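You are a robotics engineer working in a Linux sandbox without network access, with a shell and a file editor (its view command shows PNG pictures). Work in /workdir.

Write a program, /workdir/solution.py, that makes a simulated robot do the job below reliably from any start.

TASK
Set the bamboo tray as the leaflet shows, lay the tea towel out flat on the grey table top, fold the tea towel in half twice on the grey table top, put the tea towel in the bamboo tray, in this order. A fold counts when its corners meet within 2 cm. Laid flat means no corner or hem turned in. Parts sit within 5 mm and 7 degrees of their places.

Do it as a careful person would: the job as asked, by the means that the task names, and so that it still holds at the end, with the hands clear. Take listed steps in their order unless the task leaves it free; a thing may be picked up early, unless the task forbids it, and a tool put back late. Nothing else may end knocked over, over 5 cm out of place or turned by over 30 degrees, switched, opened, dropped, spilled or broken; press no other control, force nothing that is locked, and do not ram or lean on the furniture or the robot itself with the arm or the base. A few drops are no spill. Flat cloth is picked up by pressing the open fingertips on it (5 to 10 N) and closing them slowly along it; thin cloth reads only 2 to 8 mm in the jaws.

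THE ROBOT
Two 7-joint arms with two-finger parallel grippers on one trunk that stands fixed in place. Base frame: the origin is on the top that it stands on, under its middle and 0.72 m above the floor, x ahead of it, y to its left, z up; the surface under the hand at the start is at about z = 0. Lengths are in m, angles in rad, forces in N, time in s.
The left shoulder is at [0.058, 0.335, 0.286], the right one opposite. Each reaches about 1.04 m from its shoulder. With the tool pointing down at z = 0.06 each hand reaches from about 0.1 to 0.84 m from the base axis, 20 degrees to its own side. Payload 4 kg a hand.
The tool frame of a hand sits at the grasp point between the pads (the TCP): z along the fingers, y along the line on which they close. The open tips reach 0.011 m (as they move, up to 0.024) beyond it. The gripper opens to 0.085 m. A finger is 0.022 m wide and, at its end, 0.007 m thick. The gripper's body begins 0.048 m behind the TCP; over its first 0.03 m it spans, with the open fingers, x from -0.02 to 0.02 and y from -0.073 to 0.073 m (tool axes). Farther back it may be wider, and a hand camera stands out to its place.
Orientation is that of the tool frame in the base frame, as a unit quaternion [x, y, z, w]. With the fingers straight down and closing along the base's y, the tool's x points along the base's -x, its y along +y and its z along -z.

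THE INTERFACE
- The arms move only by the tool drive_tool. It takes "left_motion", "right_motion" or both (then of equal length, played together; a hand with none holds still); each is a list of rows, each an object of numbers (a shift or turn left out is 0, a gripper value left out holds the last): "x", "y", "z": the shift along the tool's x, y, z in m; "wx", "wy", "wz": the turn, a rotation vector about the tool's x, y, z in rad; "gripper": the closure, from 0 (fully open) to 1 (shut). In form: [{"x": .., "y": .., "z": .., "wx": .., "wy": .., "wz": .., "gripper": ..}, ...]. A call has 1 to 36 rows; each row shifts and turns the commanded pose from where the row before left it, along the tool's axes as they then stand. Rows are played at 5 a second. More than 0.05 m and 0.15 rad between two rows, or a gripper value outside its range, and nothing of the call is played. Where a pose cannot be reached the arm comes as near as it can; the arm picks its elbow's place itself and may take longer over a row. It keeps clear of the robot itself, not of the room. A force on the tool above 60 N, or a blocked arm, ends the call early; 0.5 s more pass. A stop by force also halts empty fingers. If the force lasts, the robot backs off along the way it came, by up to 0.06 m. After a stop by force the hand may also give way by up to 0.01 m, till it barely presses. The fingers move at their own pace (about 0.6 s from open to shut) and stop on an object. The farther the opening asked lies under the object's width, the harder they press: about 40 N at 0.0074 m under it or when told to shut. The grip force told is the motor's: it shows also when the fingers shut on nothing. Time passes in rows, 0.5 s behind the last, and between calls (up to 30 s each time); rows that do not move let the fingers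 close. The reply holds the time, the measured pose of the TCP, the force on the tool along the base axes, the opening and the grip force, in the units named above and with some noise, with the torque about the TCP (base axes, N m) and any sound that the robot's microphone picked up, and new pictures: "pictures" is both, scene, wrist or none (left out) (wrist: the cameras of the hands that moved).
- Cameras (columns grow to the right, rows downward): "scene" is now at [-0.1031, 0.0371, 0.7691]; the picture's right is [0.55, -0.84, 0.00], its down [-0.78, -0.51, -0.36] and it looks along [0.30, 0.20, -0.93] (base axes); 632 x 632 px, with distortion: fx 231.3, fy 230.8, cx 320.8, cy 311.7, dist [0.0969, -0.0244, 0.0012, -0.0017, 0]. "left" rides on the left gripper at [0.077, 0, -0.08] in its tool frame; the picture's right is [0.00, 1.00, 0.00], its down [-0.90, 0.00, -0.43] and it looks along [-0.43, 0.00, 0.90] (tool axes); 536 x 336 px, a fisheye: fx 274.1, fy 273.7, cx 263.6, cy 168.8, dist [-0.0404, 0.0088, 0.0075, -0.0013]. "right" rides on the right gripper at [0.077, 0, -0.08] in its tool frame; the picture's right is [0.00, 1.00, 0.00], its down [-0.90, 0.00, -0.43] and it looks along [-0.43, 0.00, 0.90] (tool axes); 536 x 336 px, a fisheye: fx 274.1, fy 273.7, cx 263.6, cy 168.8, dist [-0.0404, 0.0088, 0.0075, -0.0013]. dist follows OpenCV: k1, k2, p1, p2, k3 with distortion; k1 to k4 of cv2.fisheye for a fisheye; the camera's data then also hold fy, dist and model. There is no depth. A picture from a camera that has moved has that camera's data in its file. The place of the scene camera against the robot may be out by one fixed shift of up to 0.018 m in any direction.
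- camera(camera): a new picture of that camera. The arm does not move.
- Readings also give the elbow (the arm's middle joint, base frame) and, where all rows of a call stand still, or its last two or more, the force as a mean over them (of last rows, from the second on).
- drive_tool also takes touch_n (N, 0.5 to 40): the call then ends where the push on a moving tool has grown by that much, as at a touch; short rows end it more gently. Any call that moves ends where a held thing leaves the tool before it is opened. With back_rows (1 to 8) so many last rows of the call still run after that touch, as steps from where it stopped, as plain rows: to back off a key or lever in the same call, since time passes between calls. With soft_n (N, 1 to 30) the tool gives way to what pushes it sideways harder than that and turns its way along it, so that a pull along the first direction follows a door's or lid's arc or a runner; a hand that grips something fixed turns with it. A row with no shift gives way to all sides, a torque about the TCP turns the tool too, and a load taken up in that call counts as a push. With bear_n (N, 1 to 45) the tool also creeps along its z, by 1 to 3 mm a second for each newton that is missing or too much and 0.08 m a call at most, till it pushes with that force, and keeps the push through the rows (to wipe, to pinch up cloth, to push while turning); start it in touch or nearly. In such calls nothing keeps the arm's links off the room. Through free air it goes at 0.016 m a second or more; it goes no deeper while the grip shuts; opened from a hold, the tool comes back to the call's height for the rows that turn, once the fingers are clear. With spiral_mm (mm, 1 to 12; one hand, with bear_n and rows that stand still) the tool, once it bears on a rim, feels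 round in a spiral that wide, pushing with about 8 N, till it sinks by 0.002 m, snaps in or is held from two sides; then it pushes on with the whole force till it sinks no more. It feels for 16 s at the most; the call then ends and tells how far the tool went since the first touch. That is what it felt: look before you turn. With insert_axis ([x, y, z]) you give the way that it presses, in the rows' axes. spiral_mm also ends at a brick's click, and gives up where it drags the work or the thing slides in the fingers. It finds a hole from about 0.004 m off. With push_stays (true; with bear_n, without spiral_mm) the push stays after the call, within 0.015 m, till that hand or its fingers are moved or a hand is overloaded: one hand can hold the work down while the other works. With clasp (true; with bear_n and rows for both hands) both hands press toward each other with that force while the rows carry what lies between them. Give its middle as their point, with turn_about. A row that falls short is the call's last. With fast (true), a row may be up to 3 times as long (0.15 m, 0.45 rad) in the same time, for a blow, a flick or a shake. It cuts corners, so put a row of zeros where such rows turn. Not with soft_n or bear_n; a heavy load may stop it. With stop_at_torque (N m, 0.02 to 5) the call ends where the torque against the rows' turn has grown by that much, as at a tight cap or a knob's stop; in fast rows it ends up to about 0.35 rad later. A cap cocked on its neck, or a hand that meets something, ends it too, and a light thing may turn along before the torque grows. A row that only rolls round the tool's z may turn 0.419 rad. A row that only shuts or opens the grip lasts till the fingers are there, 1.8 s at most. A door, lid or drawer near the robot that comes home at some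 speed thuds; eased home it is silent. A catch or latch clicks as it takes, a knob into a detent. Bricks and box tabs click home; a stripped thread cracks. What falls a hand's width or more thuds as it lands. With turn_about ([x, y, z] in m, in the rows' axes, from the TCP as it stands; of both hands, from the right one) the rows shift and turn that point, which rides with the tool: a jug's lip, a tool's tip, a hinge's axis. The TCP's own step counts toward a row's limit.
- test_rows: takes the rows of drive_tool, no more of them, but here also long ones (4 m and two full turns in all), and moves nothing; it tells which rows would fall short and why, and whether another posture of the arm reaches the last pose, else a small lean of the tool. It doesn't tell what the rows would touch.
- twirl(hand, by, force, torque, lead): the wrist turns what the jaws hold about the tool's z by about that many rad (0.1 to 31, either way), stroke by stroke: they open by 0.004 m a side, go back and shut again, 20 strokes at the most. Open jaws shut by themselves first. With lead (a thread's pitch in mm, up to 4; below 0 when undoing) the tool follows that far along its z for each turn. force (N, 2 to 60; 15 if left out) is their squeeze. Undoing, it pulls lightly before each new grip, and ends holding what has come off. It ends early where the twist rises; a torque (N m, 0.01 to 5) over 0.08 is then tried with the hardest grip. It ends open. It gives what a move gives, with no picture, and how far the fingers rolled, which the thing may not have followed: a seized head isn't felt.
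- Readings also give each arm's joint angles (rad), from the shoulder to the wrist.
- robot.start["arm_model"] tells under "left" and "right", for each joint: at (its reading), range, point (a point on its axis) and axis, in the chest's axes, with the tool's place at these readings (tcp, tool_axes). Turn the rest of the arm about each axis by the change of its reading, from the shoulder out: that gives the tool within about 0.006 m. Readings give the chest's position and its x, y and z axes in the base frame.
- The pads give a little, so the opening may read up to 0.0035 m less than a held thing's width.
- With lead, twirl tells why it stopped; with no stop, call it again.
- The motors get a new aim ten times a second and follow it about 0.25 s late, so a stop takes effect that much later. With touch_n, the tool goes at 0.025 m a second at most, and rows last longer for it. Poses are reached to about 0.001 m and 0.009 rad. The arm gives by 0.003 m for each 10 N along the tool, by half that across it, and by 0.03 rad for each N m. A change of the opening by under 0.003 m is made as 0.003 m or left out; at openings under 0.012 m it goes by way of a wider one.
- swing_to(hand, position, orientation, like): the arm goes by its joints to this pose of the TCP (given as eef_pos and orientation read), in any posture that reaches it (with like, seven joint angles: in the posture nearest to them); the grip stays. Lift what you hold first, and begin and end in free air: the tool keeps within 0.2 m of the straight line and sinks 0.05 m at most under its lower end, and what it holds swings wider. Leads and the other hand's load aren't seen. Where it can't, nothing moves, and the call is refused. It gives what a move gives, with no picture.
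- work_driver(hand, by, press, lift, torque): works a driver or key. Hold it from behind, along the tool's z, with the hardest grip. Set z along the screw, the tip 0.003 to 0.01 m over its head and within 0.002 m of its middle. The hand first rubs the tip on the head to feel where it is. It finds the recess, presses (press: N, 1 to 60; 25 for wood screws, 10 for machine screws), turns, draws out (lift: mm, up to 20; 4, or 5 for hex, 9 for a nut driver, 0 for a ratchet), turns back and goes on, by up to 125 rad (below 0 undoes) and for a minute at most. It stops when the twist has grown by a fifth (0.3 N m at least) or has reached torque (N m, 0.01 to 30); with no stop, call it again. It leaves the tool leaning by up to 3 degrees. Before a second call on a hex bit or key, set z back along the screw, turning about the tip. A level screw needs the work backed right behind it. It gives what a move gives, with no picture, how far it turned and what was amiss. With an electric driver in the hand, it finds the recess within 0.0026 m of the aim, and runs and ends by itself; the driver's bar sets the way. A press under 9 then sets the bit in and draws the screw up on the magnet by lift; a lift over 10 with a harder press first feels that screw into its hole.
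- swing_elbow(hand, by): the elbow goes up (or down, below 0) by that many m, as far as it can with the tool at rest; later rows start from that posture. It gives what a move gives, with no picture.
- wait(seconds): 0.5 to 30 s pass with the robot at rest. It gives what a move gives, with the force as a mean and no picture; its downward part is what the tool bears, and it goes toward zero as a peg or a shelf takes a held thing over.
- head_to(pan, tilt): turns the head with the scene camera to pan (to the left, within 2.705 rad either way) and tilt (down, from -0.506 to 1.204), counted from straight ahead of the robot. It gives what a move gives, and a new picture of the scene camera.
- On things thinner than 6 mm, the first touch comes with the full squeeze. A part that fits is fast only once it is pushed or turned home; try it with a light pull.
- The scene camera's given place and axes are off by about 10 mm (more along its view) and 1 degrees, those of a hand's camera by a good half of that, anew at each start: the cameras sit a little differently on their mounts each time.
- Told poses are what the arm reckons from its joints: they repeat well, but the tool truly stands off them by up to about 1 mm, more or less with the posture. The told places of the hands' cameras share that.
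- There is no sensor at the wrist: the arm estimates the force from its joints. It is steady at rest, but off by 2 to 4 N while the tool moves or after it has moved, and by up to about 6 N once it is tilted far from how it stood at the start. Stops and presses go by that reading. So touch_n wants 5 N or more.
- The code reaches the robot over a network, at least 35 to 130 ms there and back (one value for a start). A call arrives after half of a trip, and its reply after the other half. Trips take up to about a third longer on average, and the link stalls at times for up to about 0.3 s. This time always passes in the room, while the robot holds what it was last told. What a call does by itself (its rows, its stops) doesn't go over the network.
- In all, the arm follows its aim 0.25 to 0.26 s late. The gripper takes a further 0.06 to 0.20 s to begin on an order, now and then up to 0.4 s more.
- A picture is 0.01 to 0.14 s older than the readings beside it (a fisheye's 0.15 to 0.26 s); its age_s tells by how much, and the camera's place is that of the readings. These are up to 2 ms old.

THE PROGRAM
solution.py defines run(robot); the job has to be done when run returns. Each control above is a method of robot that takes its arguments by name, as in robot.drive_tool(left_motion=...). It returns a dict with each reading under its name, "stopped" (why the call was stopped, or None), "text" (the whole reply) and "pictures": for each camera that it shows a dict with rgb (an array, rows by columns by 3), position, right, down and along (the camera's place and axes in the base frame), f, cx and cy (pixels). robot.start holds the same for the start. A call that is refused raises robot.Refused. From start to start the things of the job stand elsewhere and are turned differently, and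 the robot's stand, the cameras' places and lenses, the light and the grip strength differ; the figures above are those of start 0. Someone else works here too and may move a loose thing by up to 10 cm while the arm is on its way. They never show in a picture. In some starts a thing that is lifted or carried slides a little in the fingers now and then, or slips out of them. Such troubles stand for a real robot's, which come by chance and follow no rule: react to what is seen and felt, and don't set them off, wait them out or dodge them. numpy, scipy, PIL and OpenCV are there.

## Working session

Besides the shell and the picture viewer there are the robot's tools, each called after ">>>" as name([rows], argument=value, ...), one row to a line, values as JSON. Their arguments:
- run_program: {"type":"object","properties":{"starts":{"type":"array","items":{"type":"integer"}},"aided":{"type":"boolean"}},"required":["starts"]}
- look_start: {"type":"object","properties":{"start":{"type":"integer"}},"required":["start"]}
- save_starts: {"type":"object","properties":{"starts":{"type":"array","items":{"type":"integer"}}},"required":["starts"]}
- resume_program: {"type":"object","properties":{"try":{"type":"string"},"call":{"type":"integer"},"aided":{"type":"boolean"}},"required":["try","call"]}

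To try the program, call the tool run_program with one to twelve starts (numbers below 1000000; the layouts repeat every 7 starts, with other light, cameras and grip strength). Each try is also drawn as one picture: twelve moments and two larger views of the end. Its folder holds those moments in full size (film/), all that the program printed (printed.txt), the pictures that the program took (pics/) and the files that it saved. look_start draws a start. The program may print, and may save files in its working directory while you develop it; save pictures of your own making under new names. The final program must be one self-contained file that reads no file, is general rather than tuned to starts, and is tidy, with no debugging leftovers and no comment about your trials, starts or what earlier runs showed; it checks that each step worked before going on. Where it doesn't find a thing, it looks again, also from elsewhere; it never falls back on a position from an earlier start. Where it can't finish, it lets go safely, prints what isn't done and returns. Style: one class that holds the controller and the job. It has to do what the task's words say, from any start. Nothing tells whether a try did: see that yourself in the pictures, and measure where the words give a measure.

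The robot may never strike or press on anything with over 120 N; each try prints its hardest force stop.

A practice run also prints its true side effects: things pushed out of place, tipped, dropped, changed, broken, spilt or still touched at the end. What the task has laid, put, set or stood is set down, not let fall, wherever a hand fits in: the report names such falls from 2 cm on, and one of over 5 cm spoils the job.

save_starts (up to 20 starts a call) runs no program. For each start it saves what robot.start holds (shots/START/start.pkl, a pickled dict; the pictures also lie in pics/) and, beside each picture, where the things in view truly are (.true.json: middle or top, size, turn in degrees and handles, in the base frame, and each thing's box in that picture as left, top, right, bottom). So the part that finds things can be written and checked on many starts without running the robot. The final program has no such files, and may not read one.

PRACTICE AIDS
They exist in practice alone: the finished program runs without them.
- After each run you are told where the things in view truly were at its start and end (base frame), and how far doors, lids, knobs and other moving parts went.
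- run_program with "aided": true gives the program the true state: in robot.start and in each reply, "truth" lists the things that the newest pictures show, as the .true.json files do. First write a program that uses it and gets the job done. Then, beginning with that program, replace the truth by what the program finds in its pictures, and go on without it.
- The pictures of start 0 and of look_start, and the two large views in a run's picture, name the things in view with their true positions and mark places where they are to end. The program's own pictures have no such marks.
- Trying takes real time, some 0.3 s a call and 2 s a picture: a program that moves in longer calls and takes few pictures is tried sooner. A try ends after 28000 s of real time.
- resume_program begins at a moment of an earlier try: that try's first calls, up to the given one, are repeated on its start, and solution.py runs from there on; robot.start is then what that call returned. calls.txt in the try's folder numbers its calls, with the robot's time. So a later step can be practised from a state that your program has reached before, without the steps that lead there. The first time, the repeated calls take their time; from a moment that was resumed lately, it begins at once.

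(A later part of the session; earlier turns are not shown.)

```bash
cd /workdir && cat dev/t18.py; sed -n '/^26[0-9] /,/^336 /p' runs/062_start118/log.txt | cut -c1-250 | head -90
```

```text
# t18.py cols H res run:n ... close views
import sys; sys.path.insert(0,'/workdir/dev')
from tv import *
ims=[]
for a in sys.argv[4:]:
    R,n=a.split(':'); R=glob.glob('/workdir/runs/'+R.replace('_','_start'))[0]; j=job(R); j.note=lambda *a:None
    v=load(j,glob.glob(R+f'/p{int(n):04d}_*.pkl')[0]); c=np.array(v['truth']['tea towel']['own_corners']); H,res=float(sys.argv[2]),float(sys.argv[3]); m=uv(np.array(v['truth']['tea towel']['centre']))
    g=j.grid(m,H,res)[::-1]; im=bgr(j.sample(v,j.lifted(g[...,:1]*U+g[...,1:]*V,0.005))); im=(im*(150/max(60,j.table_colour(v).mean()))).clip(0,255).astype(np.uint8)
    px=lambda p:(int(round((uv(p)[0]-m[0]+H)/res)),int(round((m[1]+H-uv(p)[1])/res)))
    for k,p in enumerate(c): cv2.circle(im,px(p),2,[(0,0,255),(0,160,0),(255,0,0),(0,0,0)][k],-1)
    cv2.putText(im,a,(2,12),0,0.45,(0,0,0),1); ims.append(im)
mont(ims,int(sys.argv[1]))
260 wait t472/856 {'seconds': 0.5} 
261 camera right towel [[0.11, -0.277, 0.001], [0.112, 0.001, 0.012], [0.472, 0.011, 0.011], [0.463, -0.261, 0.003]] 1.0 0.012
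NOTE missing [4.0, 1.0, 1.0, 2.0, -1.0, -1.0] [-2.0, 1.0, 3.0, 2.0]
NOTE ready [[0.1098, 0.4652], [0.1089, 0.4709]] [[0.0861, 0.0988], [0.3676, 0.3755]]
NOTE X iron 261 0:-1/-1/z1 1*6/-1/z12 2*2/3/z11 3:3/0/z3 seen 4/3 R
NOTE missing [4.0, 1.0, 1.0, 2.0, -1.0, -1.0] [-2.0, 1.0, 3.0, 2.0]
NOTE REP FLAT 261  z [1, 12, 11, 3] 1.0 0.012
262 drive_tool t480/867  l[0.4386, -0.1224, 0.0374] w0.0552 F[1.2, -1.9, -1.1] q[-0.2, 0.7, -0.7, 2.1, 0.9, 0.6, 1.5] r[0.1406, -0.1317, 0.0368] w0.0547 F[0.9, -0.2, 0.5] q[1.0, 0.6, -0.3, 2.1, 0.4, 0.4, -1.1] 
263 drive_tool t481/870 {'touch_n': 5} l[0.4388, -0.1205, 0.0235] w0.0552 F[0.3, -1.2, -1.4] q[-0.2, 0.7, -0.7, 2.2, 0.9, 0.6, 1.5] r[0.1393, -0.1294, 0.0239] w0.0547 F[-0.8, -1.6, -0.6] q[1.0, 0.6, -0.2, 2.1, 0.4, 0.4, -1.1] 
264 drive_tool t490/912 {'bear_n': 8} l[0.4382, -0.1217, 0.0257] w0.0024 F[-1.5, 0.8, 7.7] q[-0.2, 0.7, -0.7, 2.2, 0.9, 0.6, 1.5] r[0.1411, -0.1294, 0.0255] w0.0028 F[-0.4, -1.1, 8.4] q[1.0, 0.6, -0.2, 2.1, 0.4, 0.4, -1.1] 
265 drive_tool t490/915  l[0.4381, -0.1209, 0.0286] w0.0024 F[-1.1, -0.3, -3.2] q[-0.2, 0.7, -0.7, 2.2, 0.9, 0.6, 1.5] r[0.1394, -0.1293, 0.0299] w0.0028 F[1.3, -0.7, -0.1] q[1.0, 0.6, -0.2, 2.1, 0.4, 0.4, -1.1] 
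266 drive_tool t493/929  l[0.4376, -0.1206, 0.1906] w0.0024 F[0.1, 1.6, -1.9] q[-0.4, 0.4, -1.0, 2.0, 0.4, 1.0, 1.6] r[0.1389, -0.1309, 0.1902] w0.0028 F[0.3, -0.1, -1.1] q[0.8, 0.3, -0.5, 2.0, 0.2, 0.9, -0.6] 
267 drive_tool t495/942  l[0.3661, -0.0762, 0.1901] w0.0024 F[0.5, -0.2, -1.4] q[-0.3, 0.2, -0.9, 2.2, 0.2, 0.9, 0.9] r[0.1546, -0.2877, 0.1895] w0.0028 F[-0.3, 0.2, 0.8] q[0.2, 0.3, -0.6, 2.0, 0.2, 0.9, 0.6] 
268 drive_tool t500/971  l[0.3977, -0.0214, 0.0342] w0.0024 F[1.8, -1.4, -0.2] q[0.0, 0.5, -0.3, 2.5, 0.9, 0.2, -0.4] r[0.3985, -0.3193, 0.0347] w0.0028 F[-2.2, 0.2, 2.9] q[0.4, 1.0, -0.6, 1.3, 0.6, 1.0, 1.3] 
269 drive_tool t502/982  l[0.3976, -0.0211, 0.0342] w0.0304 F[1.7, -2.1, -0.4] q[0.0, 0.5, -0.3, 2.5, 0.9, 0.2, -0.4] r[0.3982, -0.3196, 0.0346] w0.03 F[-1.9, -0.5, 1.3] q[0.4, 1.0, -0.6, 1.3, 0.6, 1.0, 1.3] 
270 drive_tool t504/989  l[0.4304, -0.0217, 0.0349] w0.0304 F[-0.1, -1.0, -1.4] q[-0.2, 0.6, -0.4, 2.4, 0.8, 0.3, -0.2] r[0.4303, -0.3188, 0.0354] w0.03 F[-1.7, -1.0, -0.6] q[0.5, 1.1, -0.6, 1.1, 0.6, 1.1, 1.3] 
271 drive_tool t505/997 {'bear_n': 8} l[0.4291, -0.0216, 0.0247] w0.0312 F[1.0, 0.1, 7.9] q[-0.1, 0.6, -0.3, 2.4, 0.9, 0.2, -0.3] r[0.4311, -0.3189, 0.0269] w0.0304 F[-0.5, -1.7, 7.9] q[0.5, 1.1, -0.6, 1.1, 0.6, 1.1, 1.3] 
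272 drive_tool t507/1001  l[0.4299, -0.0213, 0.0825] w0.0304 F[1.4, -1.3, -0.1] q[-0.4, 0.4, -0.7, 2.4, 0.6, 0.5, -0.0] r[0.4293, -0.3184, 0.0796] w0.03 F[-0.2, -1.2, -1.3] q[0.5, 1.0, -0.6, 1.1, 0.6, 1.2, 1.3] 
273 drive_tool t510/1007  l[0.6802, -0.022, 0.3303] w0.0848 F[0.5, -1.0, -2.2] q[-0.6, 0.4, -0.5, 1.3, 0.2, 1.5, -0.7] 
274 drive_tool t512/1008  r[0.4287, -0.3186, 0.1502] w0.03 F[-0.7, 0.9, -0.7] q[0.5, 1.0, -0.6, 1.0, 0.5, 1.3, 1.4] 
275 drive_tool t515/1013  r[0.357, -0.1614, 0.3849] w0.0853 F[1.1, 0.9, 0.2] q[0.9, 0.7, -0.3, 0.7, 0.2, 1.8, -0.3] 
276 wait t516/1013 {'seconds': 0.5} 
277 camera right towel [[0.291, -0.351, 0.003], [0.315, -0.354, 0.014], [0.279, 0.004, 0.013], [0.283, 0.006, 0.001]] 0.51 0.019
NOTE REP FOLD1 277 01:23/-4|26 23:4/1|13 z [3, 14, 13, 1] 0.51 0.019
NOTE X folded [14.0, -8.0] [11.0, -1.0, -2.0, 0.0] [4.0, 9.0]
278 drive_tool t520/1020  r[0.3691, -0.2902, 0.0404] w0.0853 F[0.1, -1.3, 0.0] q[0.8, 0.9, -0.0, 1.4, 0.0, 0.9, -1.4] 
279 drive_tool t522/1028 {'touch_n': 5} r[0.371, -0.2894, 0.0132] w0.0853 F[0.1, -1.3, 2.0] q[0.8, 0.9, -0.0, 1.4, 0.0, 0.8, -1.4] stopped in row 10 (right hand): the force on the tool changed by as much as was asked; the commanded pose now lies on t
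280 drive_tool t523/1031 {'bear_n': 4} r[0.3707, -0.2893, 0.0129] w0.0853 F[-1.2, -1.3, 4.4] q[0.8, 0.9, -0.0, 1.4, 0.0, 0.8, -1.4] 
281 drive_tool t524/1035 {'bear_n': 4} r[0.3741, -0.3205, 0.013] w0.0853 F[-2.7, 0.7, 4.0] q[0.7, 0.9, -0.0, 1.4, 0.0, 0.8, -1.4] 
282 drive_tool t525/1038  r[0.3729, -0.3212, 0.0691] w0.0853 F[0.9, 0.4, -0.6] q[0.7, 0.8, -0.0, 1.4, 0.0, 0.9, -1.4] 
283 drive_tool t526/1040  r[0.3734, -0.3207, 0.1496] w0.0853 F[0.0, -1.1, -0.8] q[0.7, 0.7, 0.0, 1.3, 0.0, 1.1, -1.4] 
284 drive_tool t529/1044  r[0.3568, -0.1615, 0.3845] w0.0853 F[0.7, -0.7, -0.2] q[0.9, 0.7, -0.3, 0.7, 0.2, 1.8, -0.3] 
285 wait t530/1045 {'seconds': 0.5} 
286 camera right towel [[0.296, -0.382, 0.001], [0.325, -0.385, 0.012], [0.284, -0.028, 0.013], [0.288, -0.026, 0.001]] 0.52 0.02
NOTE cross [0.3184, -0.025] [0.2776, 0.3346] [0.376, -0.0185]
287 drive_tool t531/1049  r[0.3567, -0.1626, 0.3846] w0.0853 F[-0.4, -0.9, 0.4] q[0.9, 0.7, -0.3, 0.7, 0.2, 1.8, -0.3] 
288 drive_tool t535/1052  r[0.3837, -0.4423, 0.0893] w0.0504 F[-0.2, -2.5, -1.8] q[0.1, 1.6, -0.8, 0.1, -0.0, 2.0, 0.5]  right hand out of reach, approached as far as the arm can: row 12 (row 12: joint 6 at its end (1 is at the shoulder); short by 0.
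289 drive_tool t536/1054  r[0.3823, -0.4334, 0.0789] w0.0504 F[-1.0, -0.8, -0.4] q[0.1, 1.6, -1.0, 0.1, 0.2, 2.0, 0.5]  right hand out of reach, approached as far as the arm can: row 2 (row 2: joint 6 at its end (1 is at the shoulder); short by 0.01 
290 drive_tool t544/1067 {'touch_n': 7} r[0.3738, -0.39, 0.0312] w0.0504 F[-1.1, -1.0, -2.0] q[0.2, 1.8, -1.4, 0.1, 0.3, 2.1, 0.5] 
291 drive_tool t547/1074 {'touch_n': 7} r[0.3707, -0.3769, 0.0176] w0.0504 F[-1.2, -0.7, -0.9] q[0.2, 1.8, -1.4, 0.1, 0.3, 2.1, 0.5] 
NOTE felt -0.0002
292 drive_tool t548/1075  r[0.3708, -0.3769, 0.0177] w0.0504 F[-1.2, -0.7, -0.9] q[0.2, 1.8, -1.4, 0.1, 0.3, 2.1, 0.5]  right hand out of reach, approached as far as the arm can: row 1 (row 1: joint 6 at its end (1 is at the shoulder); short by 0.013
293 drive_tool t551/1085  r[0.3682, -0.3845, 0.0109] w0.0024 F[8.2, -7.3, -7.8] q[0.2, 1.8, -1.4, 0.1, 0.3, 2.1, 0.5] 
294 drive_tool t551/1088  r[0.3681, -0.3845, 0.0109] w0.0024 F[8.3, -7.2, -7.4] q[0.2, 1.9, -1.4, 0.1, 0.3, 2.1, 0.5] 
295 drive_tool t552/1092  r[0.3682, -0.3775, 0.0251] w0.0024 F[-1.9, -0.7, -1.4] q[0.1, 1.8, -1.4, 0.2, 0.3, 2.0, 0.5] 
296 drive_tool t560/1131  r[0.3441, -0.0646, 0.0485] w0.0024 F[1.9, -0.6, 1.2] q[0.8, 1.1, -0.9, 1.3, 1.0, 1.2, -0.9] 
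297 drive_tool t561/1135  r[0.3441, -0.059, 0.0391] w0.0028 F[-0.1, -1.3, 3.4] q[0.7, 1.1, -1.0, 1.3, 0.9, 1.2, -0.9] 
298 drive_tool t563/1142  r[0.3441, -0.0602, 0.0375] w0.0304 F[-0.2, -0.8, 0.8] q[0.7, 1.1, -1.0, 1.3, 0.9, 1.2, -0.9] 
299 drive_tool t564/1148  r[0.3398, -0.0272, 0.0354] w0.0304 F[0.2, -1.6, -0.6] q[0.8, 1.1, -0.9, 1.3, 0.9, 1.2, -0.9] 
300 drive_tool t566/1156 {'bear_n': 8} r[0.3401, -0.0267, 0.0272] w0.0308 F[-0.9, -3.6, 7.8] q[0.8, 1.2, -0.9, 1.3, 0.9, 1.1, -0.9] 
301 drive_tool t567/1159  r[0.3412, -0.0276, 0.0822] w0.0304 F[-0.8, -1.5, -1.0] q[0.8, 1.1, -1.0, 1.2, 0.9, 1.2, -0.9] 
302 drive_tool t568/1161  r[0.3412, -0.0271, 0.1501] w0.0304 F[-0.4, -1.0, 0.0] q[0.8, 1.0, -1.0, 1.2, 0.8, 1.4, -0.8] 
303 drive_tool t570/1163  r[0.3581, -0.162, 0.3848] w0.0848 F[0.2, -1.0, -0.7] q[0.7, 0.8, -1.1, 0.6, 0.7, 1.9, -0.5] 
304 wait t571/1165 {'seconds': 0.5} 
305 camera right towel [[0.272, -0.044, 0.001], [0.294, -0.031, 0.005], [0.281, -0.026, 0.004], [0.288, -0.025, 0.001]] 0.28 0.028
NOTE REP FOLD2 305 01:23/13|26 02:9/18|20 03:16/19|25 12:-13/5|14 13:-6/6|10 23:7/1|8 z [1, 5, 4, 1] 0.28 0.028
NOTE X folded [7.0, 1.0] [-13.0, -23.0] [4.0, 5.0]
306 drive_tool t574/1171  l[0.6382, -0.1414, 0.2199] w0.0848 F[0.9, 0.6, -2.8] q[-0.5, 0.6, -0.8, 1.4, 0.5, 1.2, 0.1] 
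307 wait t575/1172 {'seconds': 0.5} 
308 camera left towel [[0.272, -0.044, 0.001], [0.294, -0.031, 0.005], [0.281, -0.026, 0.004], [0.288, -0.025, 0.001]] 0.28 0.028
309 drive_tool t578/1177  l[0.6798, -0.0211, 0.3298] w0.0848 F[0.5, 2.2, -1.6] q[-0.6, 0.4, -0.5, 1.3, 0.2, 1.4, -0.7] 
310 drive_tool t581/1183  r[0.3545, -0.1089, 0.0395] w0.0848 F[-0.6, -0.9, 0.2] q[0.8, 1.0, -0.6, 1.3, 0.6, 1.0, -2.2] 
311 drive_tool t583/1192 {'touch_n': 5} r[0.3536, -0.1108, 0.0159] w0.0853 F[0.4, 0.1, 2.1] q[0.8, 1.0, -0.6, 1.4, 0.7, 1.0, -2.2] stopped in row 9 (right hand): the force on the tool changed by as much as was asked; the commanded pose now lies on th
312 drive_tool t584/1196 {'bear_n': 4} r[0.3539, -0.1108, 0.0154] w0.0853 F[0.0, -0.2, 3.5] q[0.8, 1.0, -0.6, 1.4, 0.7, 1.0, -2.2] 
313 drive_tool t592/1240 {'bear_n': 4} r[0.2783, -0.2547, 0.0152] w0.0853 F[-1.0, 2.6, 3.7] q[0.2, 1.1, -1.1, 1.8, 1.1, 1.0, 0.4] 
314 drive_tool t594/1248 {'bear_n': 4} r[0.2719, -0.2983, 0.0152] w0.0853 F[-1.8, 0.3, 3.8] q[0.1, 1.1, -1.1, 1.8, 1.2, 1.1, 0.7] 
315 drive_tool t595/1251  r[0.2713, -0.2995, 0.0685] w0.0848 F[0.2, -0.1, 0.1] q[0.1, 1.0, -1.2, 1.8, 1.1, 1.1, 0.8] 
316 drive_tool t596/1254  r[0.2718, -0.2992, 0.15] w0.0848 F[-0.8, -1.3, -0.8] q[0.0, 0.9, -1.3, 1.7, 0.9, 1.3, 0.8] 
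317 drive_tool t599/1259  r[0.3574, -0.1605, 0.3838] w0.0848 F[-0.3, 0.2, -0.6] q[0.7, 0.8, -0.9, 0.7, 0.6, 1.9, -0.5] 
318 wait t600/1260 {'seconds': 0.5} 
319 camera right towel [[0.349, -0.37, -0.002], [0.323, -0.383, 0.001], [0.334, -0.39, -0.001], [0.327, -0.377, -0.023]] 0.27 0.025
NOTE stow [0.3489, -0.0206] [0.1543, 0.1774]
NOTE REP TURNED 319 01:-25/-13|29 02:-14/-20|24 03:-21/-7|31 12:11/-7|13 13:4/6|25 23:-7/13|26 z [-2, 1, -1, -23] 0.27 0.025
320 drive_tool t601/1263  r[0.3573, -0.1607, 0.3836] w0.0848 F[-0.4, 0.2, -0.8] q[0.7, 0.8, -0.9, 0.7, 0.6, 1.9, -0.5] 
321 drive_tool t605/1267  r[0.3017, -0.4219, 0.0143] w0.0601 F[-2.5, -1.0, -1.2] q[-0.2, 1.8, -1.2, 0.5, 0.2, 1.9, 0.5] 
322 drive_tool t606/1271  r[0.3009, -0.377, 0.0101] w0.0601 F[-0.5, -2.4, -1.3] q[-0.2, 1.8, -1.2, 0.8, 0.2, 1.7, 0.5] 
323 drive_tool t608/1279 {'touch_n': 7} r[0.3014, -0.375, 0.0112] w0.0601 F[-0.4, -3.3, -1.5] q[-0.2, 1.8, -1.2, 0.8, 0.2, 1.7, 0.5] stopped in row 6 (right hand): the force on the tool changed by as much as was asked; the commanded pose now lies on 
NOTE felt -0.0012
324 drive_tool t608/1282  r[0.3008, -0.3766, 0.0095] w0.0601 F[-2.0, -0.8, -1.2] q[-0.2, 1.8, -1.2, 0.7, 0.2, 1.7, 0.5] 
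325 drive_tool t611/1292  r[0.3012, -0.387, 0.008] w0.0048 F[-2.6, -2.1, 1.1] q[-0.2, 1.8, -1.2, 0.7, 0.2, 1.7, 0.5] 
326 drive_tool t612/1295  r[0.3012, -0.3869, 0.008] w0.0048 F[-2.5, -2.2, 1.2] q[-0.2, 1.8, -1.2, 0.7, 0.1, 1.7, 0.5] 
327 drive_tool t612/1298  r[0.3012, -0.3881, 0.0188] w0.0043 F[-2.1, -1.2, -2.5] q[-0.2, 1.8, -1.2, 0.7, 0.1, 1.7, 0.5] 
328 drive_tool t618/1333  r[0.7512, -0.2116, 0.2326] w0.0043 F[-3.3, -1.1, -0.8] q[1.0, 1.1, 0.3, 0.9, -0.8, 0.1, -1.0] 
329 drive_tool t622/1358  r[0.551, -0.214, 0.0397] w0.0043 F[-2.1, 0.6, 0.2] q[0.8, 1.0, -0.1, 1.6, -0.6, -0.2, -1.0] 
330 drive_tool t624/1364  r[0.5502, -0.2136, 0.0391] w0.0256 F[-2.1, -0.4, -0.5] q[0.8, 1.0, -0.1, 1.6, -0.6, -0.2, -1.0] 
331 drive_tool t625/1368  r[0.515, -0.2132, 0.0749] w0.0256 F[-1.1, 0.5, -0.6] q[0.8, 0.9, -0.1, 1.7, -0.6, -0.3, -1.0] 
332 drive_tool t626/1369  r[0.5157, -0.2135, 0.2002] w0.0256 F[-1.3, -0.6, -0.6] q[1.1, 0.6, 0.3, 1.6, -0.7, 0.1, -1.0] 
333 drive_tool t630/1374  r[0.5735, -0.2053, 0.2724] w0.0853 F[-1.8, -0.7, 0.2] q[0.9, 1.1, 0.2, 0.2, -0.2, 1.6, -0.1] 
334 wait t631/1375 {'seconds': 0.5} 
335 camera right towel [[0.548, -0.261, 0.007], [0.535, -0.234, 0.01], [0.524, -0.244, 0.009], [0.576, -0.241, 0.007]] 0.28 0.04
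```

```bash
cd /workdir && python3 dev/t18.py 4 0.22 0.001 062_118:261 062_118:277 062_118:305 062_118:335 062_115:416 062_115:432 062_115:459 062_115:489 062_121:372 062_121:388 062_121:415 062_121:445
```

```text
(no output)
```

View /workdir/v/a.png

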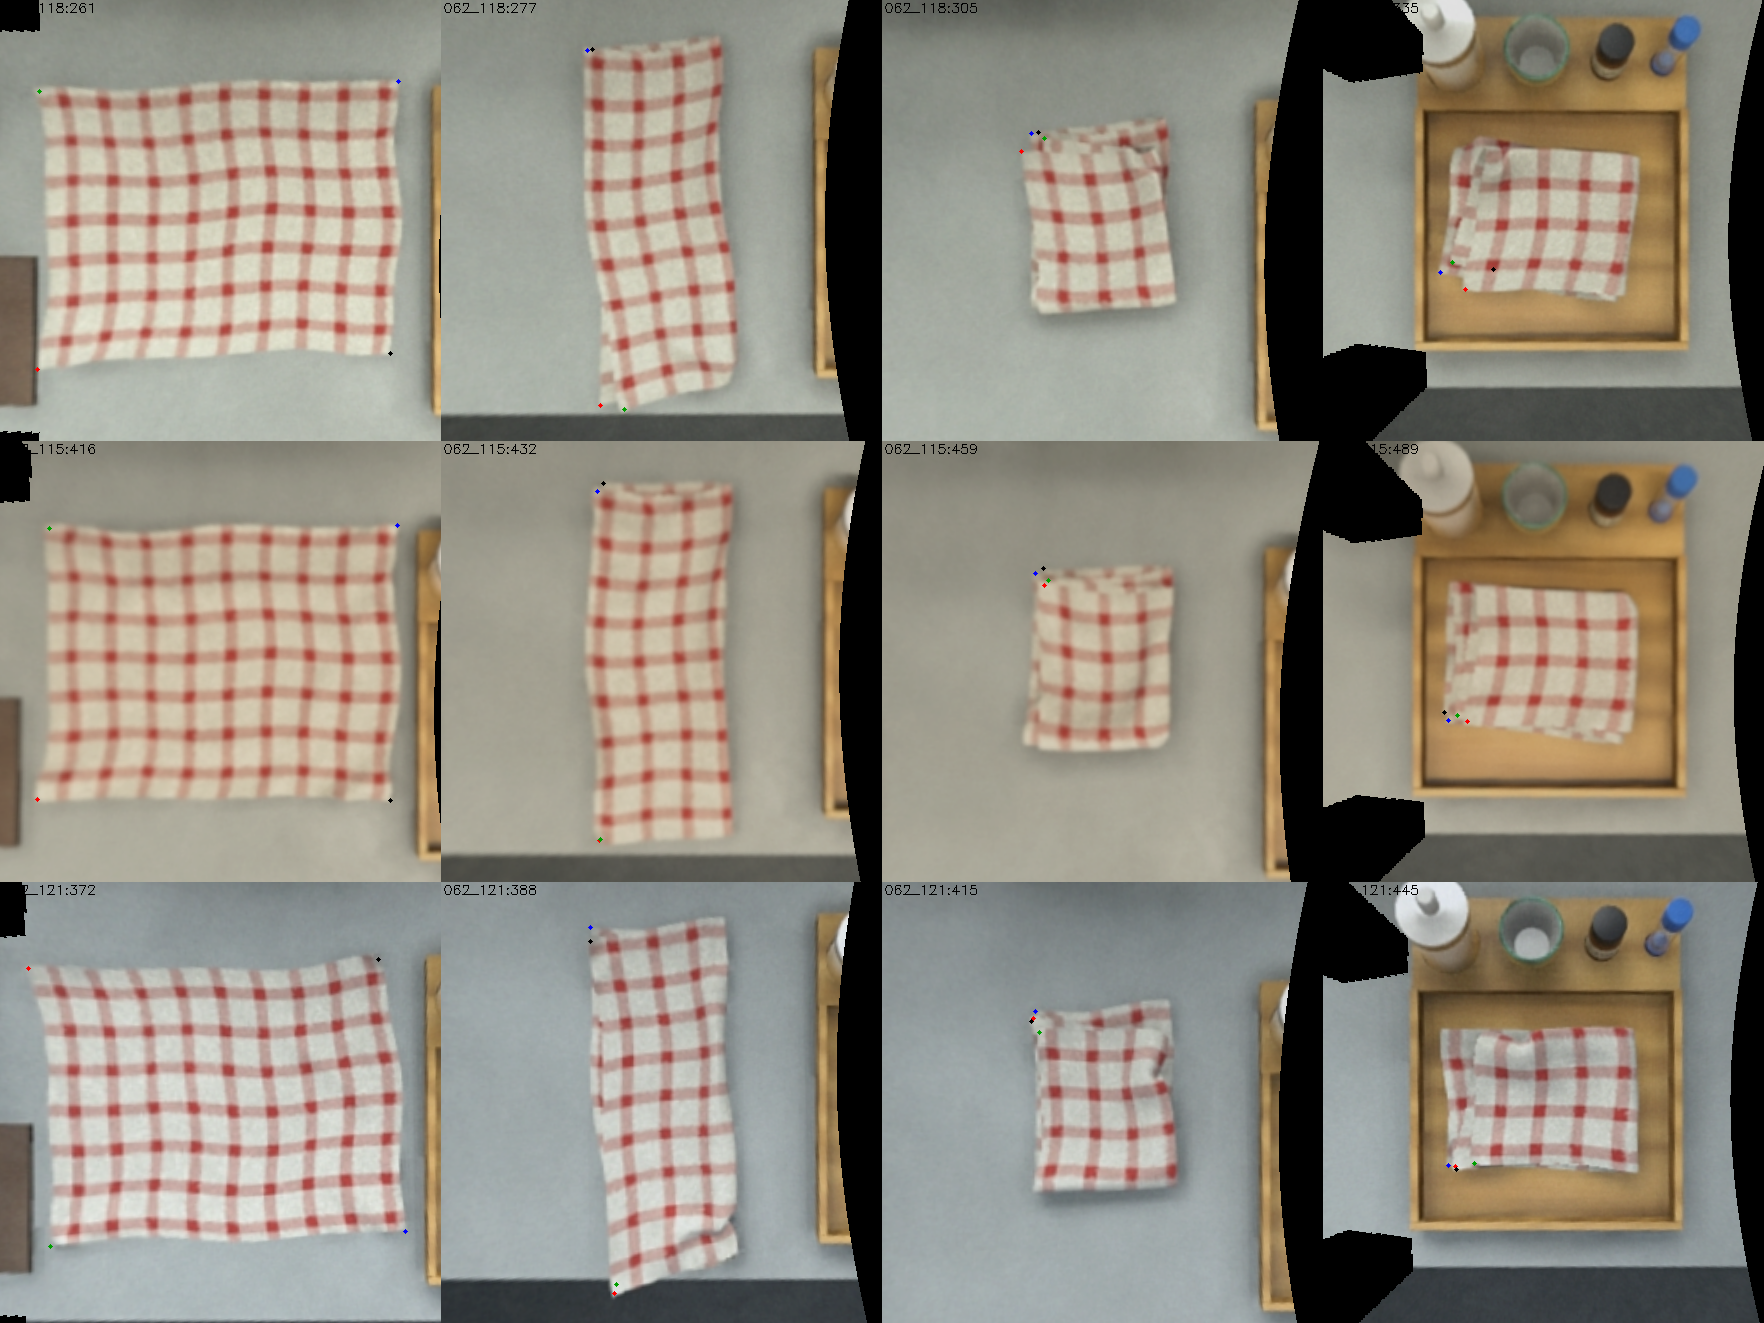

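```bash
cd /workdir && for s in runs/058_* runs/062_*; do echo -n "${s: -7} "; grep -m1 "NOTE ready" $s/log.txt | cut -c1-150; echo; done | grep -v '^$'; grep -c "out of reach" runs/062_*/log.txt; grep "NOTE cross" runs/062_*/log.txt | cut -c14-
```

```text
tart100 
tart101 NOTE ready [[0.1151, 0.4668], [0.1224, 0.4773]] [[0.0765, 0.0851], [0.3552, 0.3624]]
tart102 NOTE ready [[0.1332, 0.4847], [0.1348, 0.484]] [[0.0804, 0.0802], [0.3561, 0.3599]]
tart103 NOTE ready [[0.1811, 0.4561], [0.168, 0.4415]] [[0.0458, 0.07], [0.4, 0.4208]]
tart104 NOTE ready [[0.1258, 0.4816], [0.1207, 0.4748]] [[0.0738, 0.1032], [0.353, 0.3721]]
tart105 NOTE ready [[0.1198, 0.4735], [0.1167, 0.4705]] [[0.0715, 0.0949], [0.3509, 0.3684]]
tart106 NOTE ready [[0.1265, 0.4757], [0.119, 0.4748]] [[0.0793, 0.1142], [0.3592, 0.3768]]
tart107 NOTE ready [[0.1891, 0.4654], [0.166, 0.4391]] [[0.0435, 0.0791], [0.4, 0.4261]]
tart108 NOTE ready [[0.1235, 0.4777], [0.1199, 0.4746]] [[0.0781, 0.1004], [0.3579, 0.3766]]
tart109 NOTE ready [[0.1093, 0.4602], [0.1228, 0.4835]] [[0.0781, 0.0719], [0.3603, 0.3487]]
start98 NOTE ready [[0.1188, 0.4734], [0.1187, 0.4743]] [[0.0774, 0.102], [0.3567, 0.3698]]
start99 NOTE ready [[0.1261, 0.4743], [0.11, 0.4677]] [[0.0753, 0.1227], [0.3546, 0.3801]]
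tart110 NOTE ready [[0.13, 0.4814], [0.1335, 0.4872]] [[0.0741, 0.0871], [0.3524, 0.36]]
tart111 NOTE ready [[0.1621, 0.4416], [0.181, 0.4562]] [[0.0543, 0.0483], [0.4059, 0.4046]]
tart112 NOTE ready [[0.1218, 0.4744], [0.1236, 0.4844]] [[0.0538, 0.0615], [0.3358, 0.3407]]
tart113 NOTE ready [[0.1297, 0.4792], [0.1205, 0.4713]] [[0.0751, 0.1144], [0.3555, 0.3812]]
tart114 NOTE ready [[0.1204, 0.4766], [0.1184, 0.4766]] [[0.079, 0.1009], [0.3592, 0.3725]]
tart115 NOTE ready [[0.1313, 0.4819], [0.1426, 0.4805]] [[0.0957, 0.0936], [0.3686, 0.3698]]
tart116 NOTE ready [[0.1085, 0.4595], [0.1139, 0.4747]] [[0.08, 0.0835], [0.36, 0.361]]
tart117 NOTE ready [[0.1188, 0.4698], [0.1059, 0.458]] [[0.0745, 0.1109], [0.3556, 0.3863]]
tart118 NOTE ready [[0.1133, 0.4674], [0.1182, 0.4777]] [[0.0782, 0.0866], [0.3581, 0.3607]]
tart119 NOTE ready [[0.1211, 0.4765], [0.1184, 0.47]] [[0.0748, 0.1024], [0.3549, 0.3745]]
tart120 NOTE ready [[0.135, 0.4939], [0.1281, 0.4835]] [[0.0779, 0.0803], [0.3594, 0.3619]]
tart121 NOTE ready [[0.16, 0.509], [0.1356, 0.4847]] [[0.0625, 0.0811], [0.3381, 0.3581]]
runs/062_start110/log.txt:0
runs/062_start111/log.txt:0
runs/062_start112/log.txt:0
runs/062_start113/log.txt:0
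runs/062_start114/log.txt:0
runs/062_start115/log.txt:2
runs/062_start116/log.txt:1
runs/062_start117/log.txt:0
runs/062_start118/log.txt:3
runs/062_start119/log.txt:0
runs/062_start120/log.txt:0
runs/062_start121/log.txt:1
t110/log.txt:NOTE cross [0.2769, -0.0209] [0.272, 0.3446] [0.3349, -0.0202]
t111/log.txt:NOTE cross [0.2784, -0.0203] [0.2765, 0.343] [0.3364, -0.02]
t112/log.txt:NOTE cross [0.2785, -0.0209] [0.2776, 0.3428] [0.3365, -0.0207]
t113/log.txt:NOTE cross [0.2809, -0.0196] [0.2759, 0.3416] [0.3389, -0.0189]
t114/log.txt:NOTE cross [0.28, -0.0197] [0.2811, 0.3429] [0.338, -0.0199]
t115/log.txt:NOTE cross [0.2747, -0.0198] [0.2737, 0.3397] [0.3327, -0.0196]
t116/log.txt:NOTE cross [0.2807, -0.0241] [0.2674, 0.3383] [0.3387, -0.0219]
t117/log.txt:NOTE cross [0.2763, -0.0229] [0.2641, 0.3384] [0.3343, -0.0209]
t118/log.txt:NOTE cross [0.3184, -0.025] [0.2776, 0.3346] [0.376, -0.0185]
t119/log.txt:NOTE cross [0.2828, -0.0217] [0.2741, 0.3403] [0.3408, -0.0203]
t120/log.txt:NOTE cross [0.279, -0.022] [0.2689, 0.3394] [0.337, -0.0204]
t121/log.txt:NOTE cross [0.2969, -0.0235] [0.2767, 0.3311] [0.3548, -0.0202]
```

```bash
cd /workdir && for s in 110 111 112 113 115 117 120 121; do echo -n "062_$s: "; grep -E "NOTE X (shut|open)" runs/062_start$s/log.txt | awk '{printf "%s ", $4}'; echo; done; sed -n 1,60p src/40_board.py
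```

```text
062_110: 235 251 268 
062_111: 216 232 249 266 283 
062_112: 257 273 284 301 318 
062_113: 216 232 249 
062_115: 216 232 243 260 277 288 306 320 332 346 360 371 387 404 
062_117: 217 233 250 267 
062_120: 256 272 289 306 
062_121: 256 272 289 306 323 356 

    # ------------------------------------------------------------------ the parts board

    def slide(self, start, way, force):
        """Sets the right hand's open fingertips on something flat and takes it along through the way's poses."""
        self.move("right", self.raised(start, 0.1), self.raised(start, 0.04), opening=0.085)
        self.move("right", start, step=0.004, touch_n=5)
        self.drive({"right": [{}, {}]}, bear_n=force)
        z = self.here("right")[2]
        self.move("right", *(self.pose(pose, z, pose[3]) for pose in way), step=0.02, bear_n=force)
        self.rise("right", 0.07)

    def find_board(self, expected):
        """The middle and turn of the empty board, which is darker and browner than the table."""
        for distance, turn in ((0.25, -1.4), (0.33, -0.6), (0.33, 0.6)):
            target = self.spot(max(self.on_table(expected)[0], 0.12), 0.14)
            view = self.look_at("right", self.lifted(target, 0), distance, self.edge[0] + turn)
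            points = self.grid(target, 0.36, 0.002)
            colours = self.sample(view, self.lifted(points, self.FLOOR))
            warmth = self.warmth(colours) - self.warmth(self.table_colour(view))
            board = self.best_rectangle((warmth > 0.045) & (warmth < 0.16), points, self.BOARD)
            if board is not None:
                return np.r_[board[:2], self.edge[0] + self.wrap(2 * (board[2] - self.edge[0])) / 2]
        raise RuntimeError("the parts board was not found")

    def move_board(self, goal):
        """Slides the board to the goal (x, y, yaw), by its end that is farther from the robot."""
        for _ in range(4):
            start, end = (self.pose(place[:2] + 0.07 * self.heading(place[2]), 0, place[2]) for place in (self.board, goal))
            self.slide(start, [end], 12)
            self.board = self.find_board(goal)
            self.note('board',self.board,goal)
            if np.linalg.norm(self.board[:2] - goal[:2]) < 0.02 and abs(self.board[2] - goal[2]) < 0.2:
                return
        raise RuntimeError("the parts board could not be slid")
```

```bash
cd /workdir && python3 dev/t18.py 5 0.26 0.0014 062_110:235 062_110:251 062_110:268 062_111:232 062_111:249 062_112:273 062_112:301 062_113:232 062_115:232 062_115:260 062_117:233 062_117:250 062_120:272 062_120:289 062_120:306 062_121:272 062_121:289 062_121:306 062_121:323 062_121:339
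```

```text
(no output)
```

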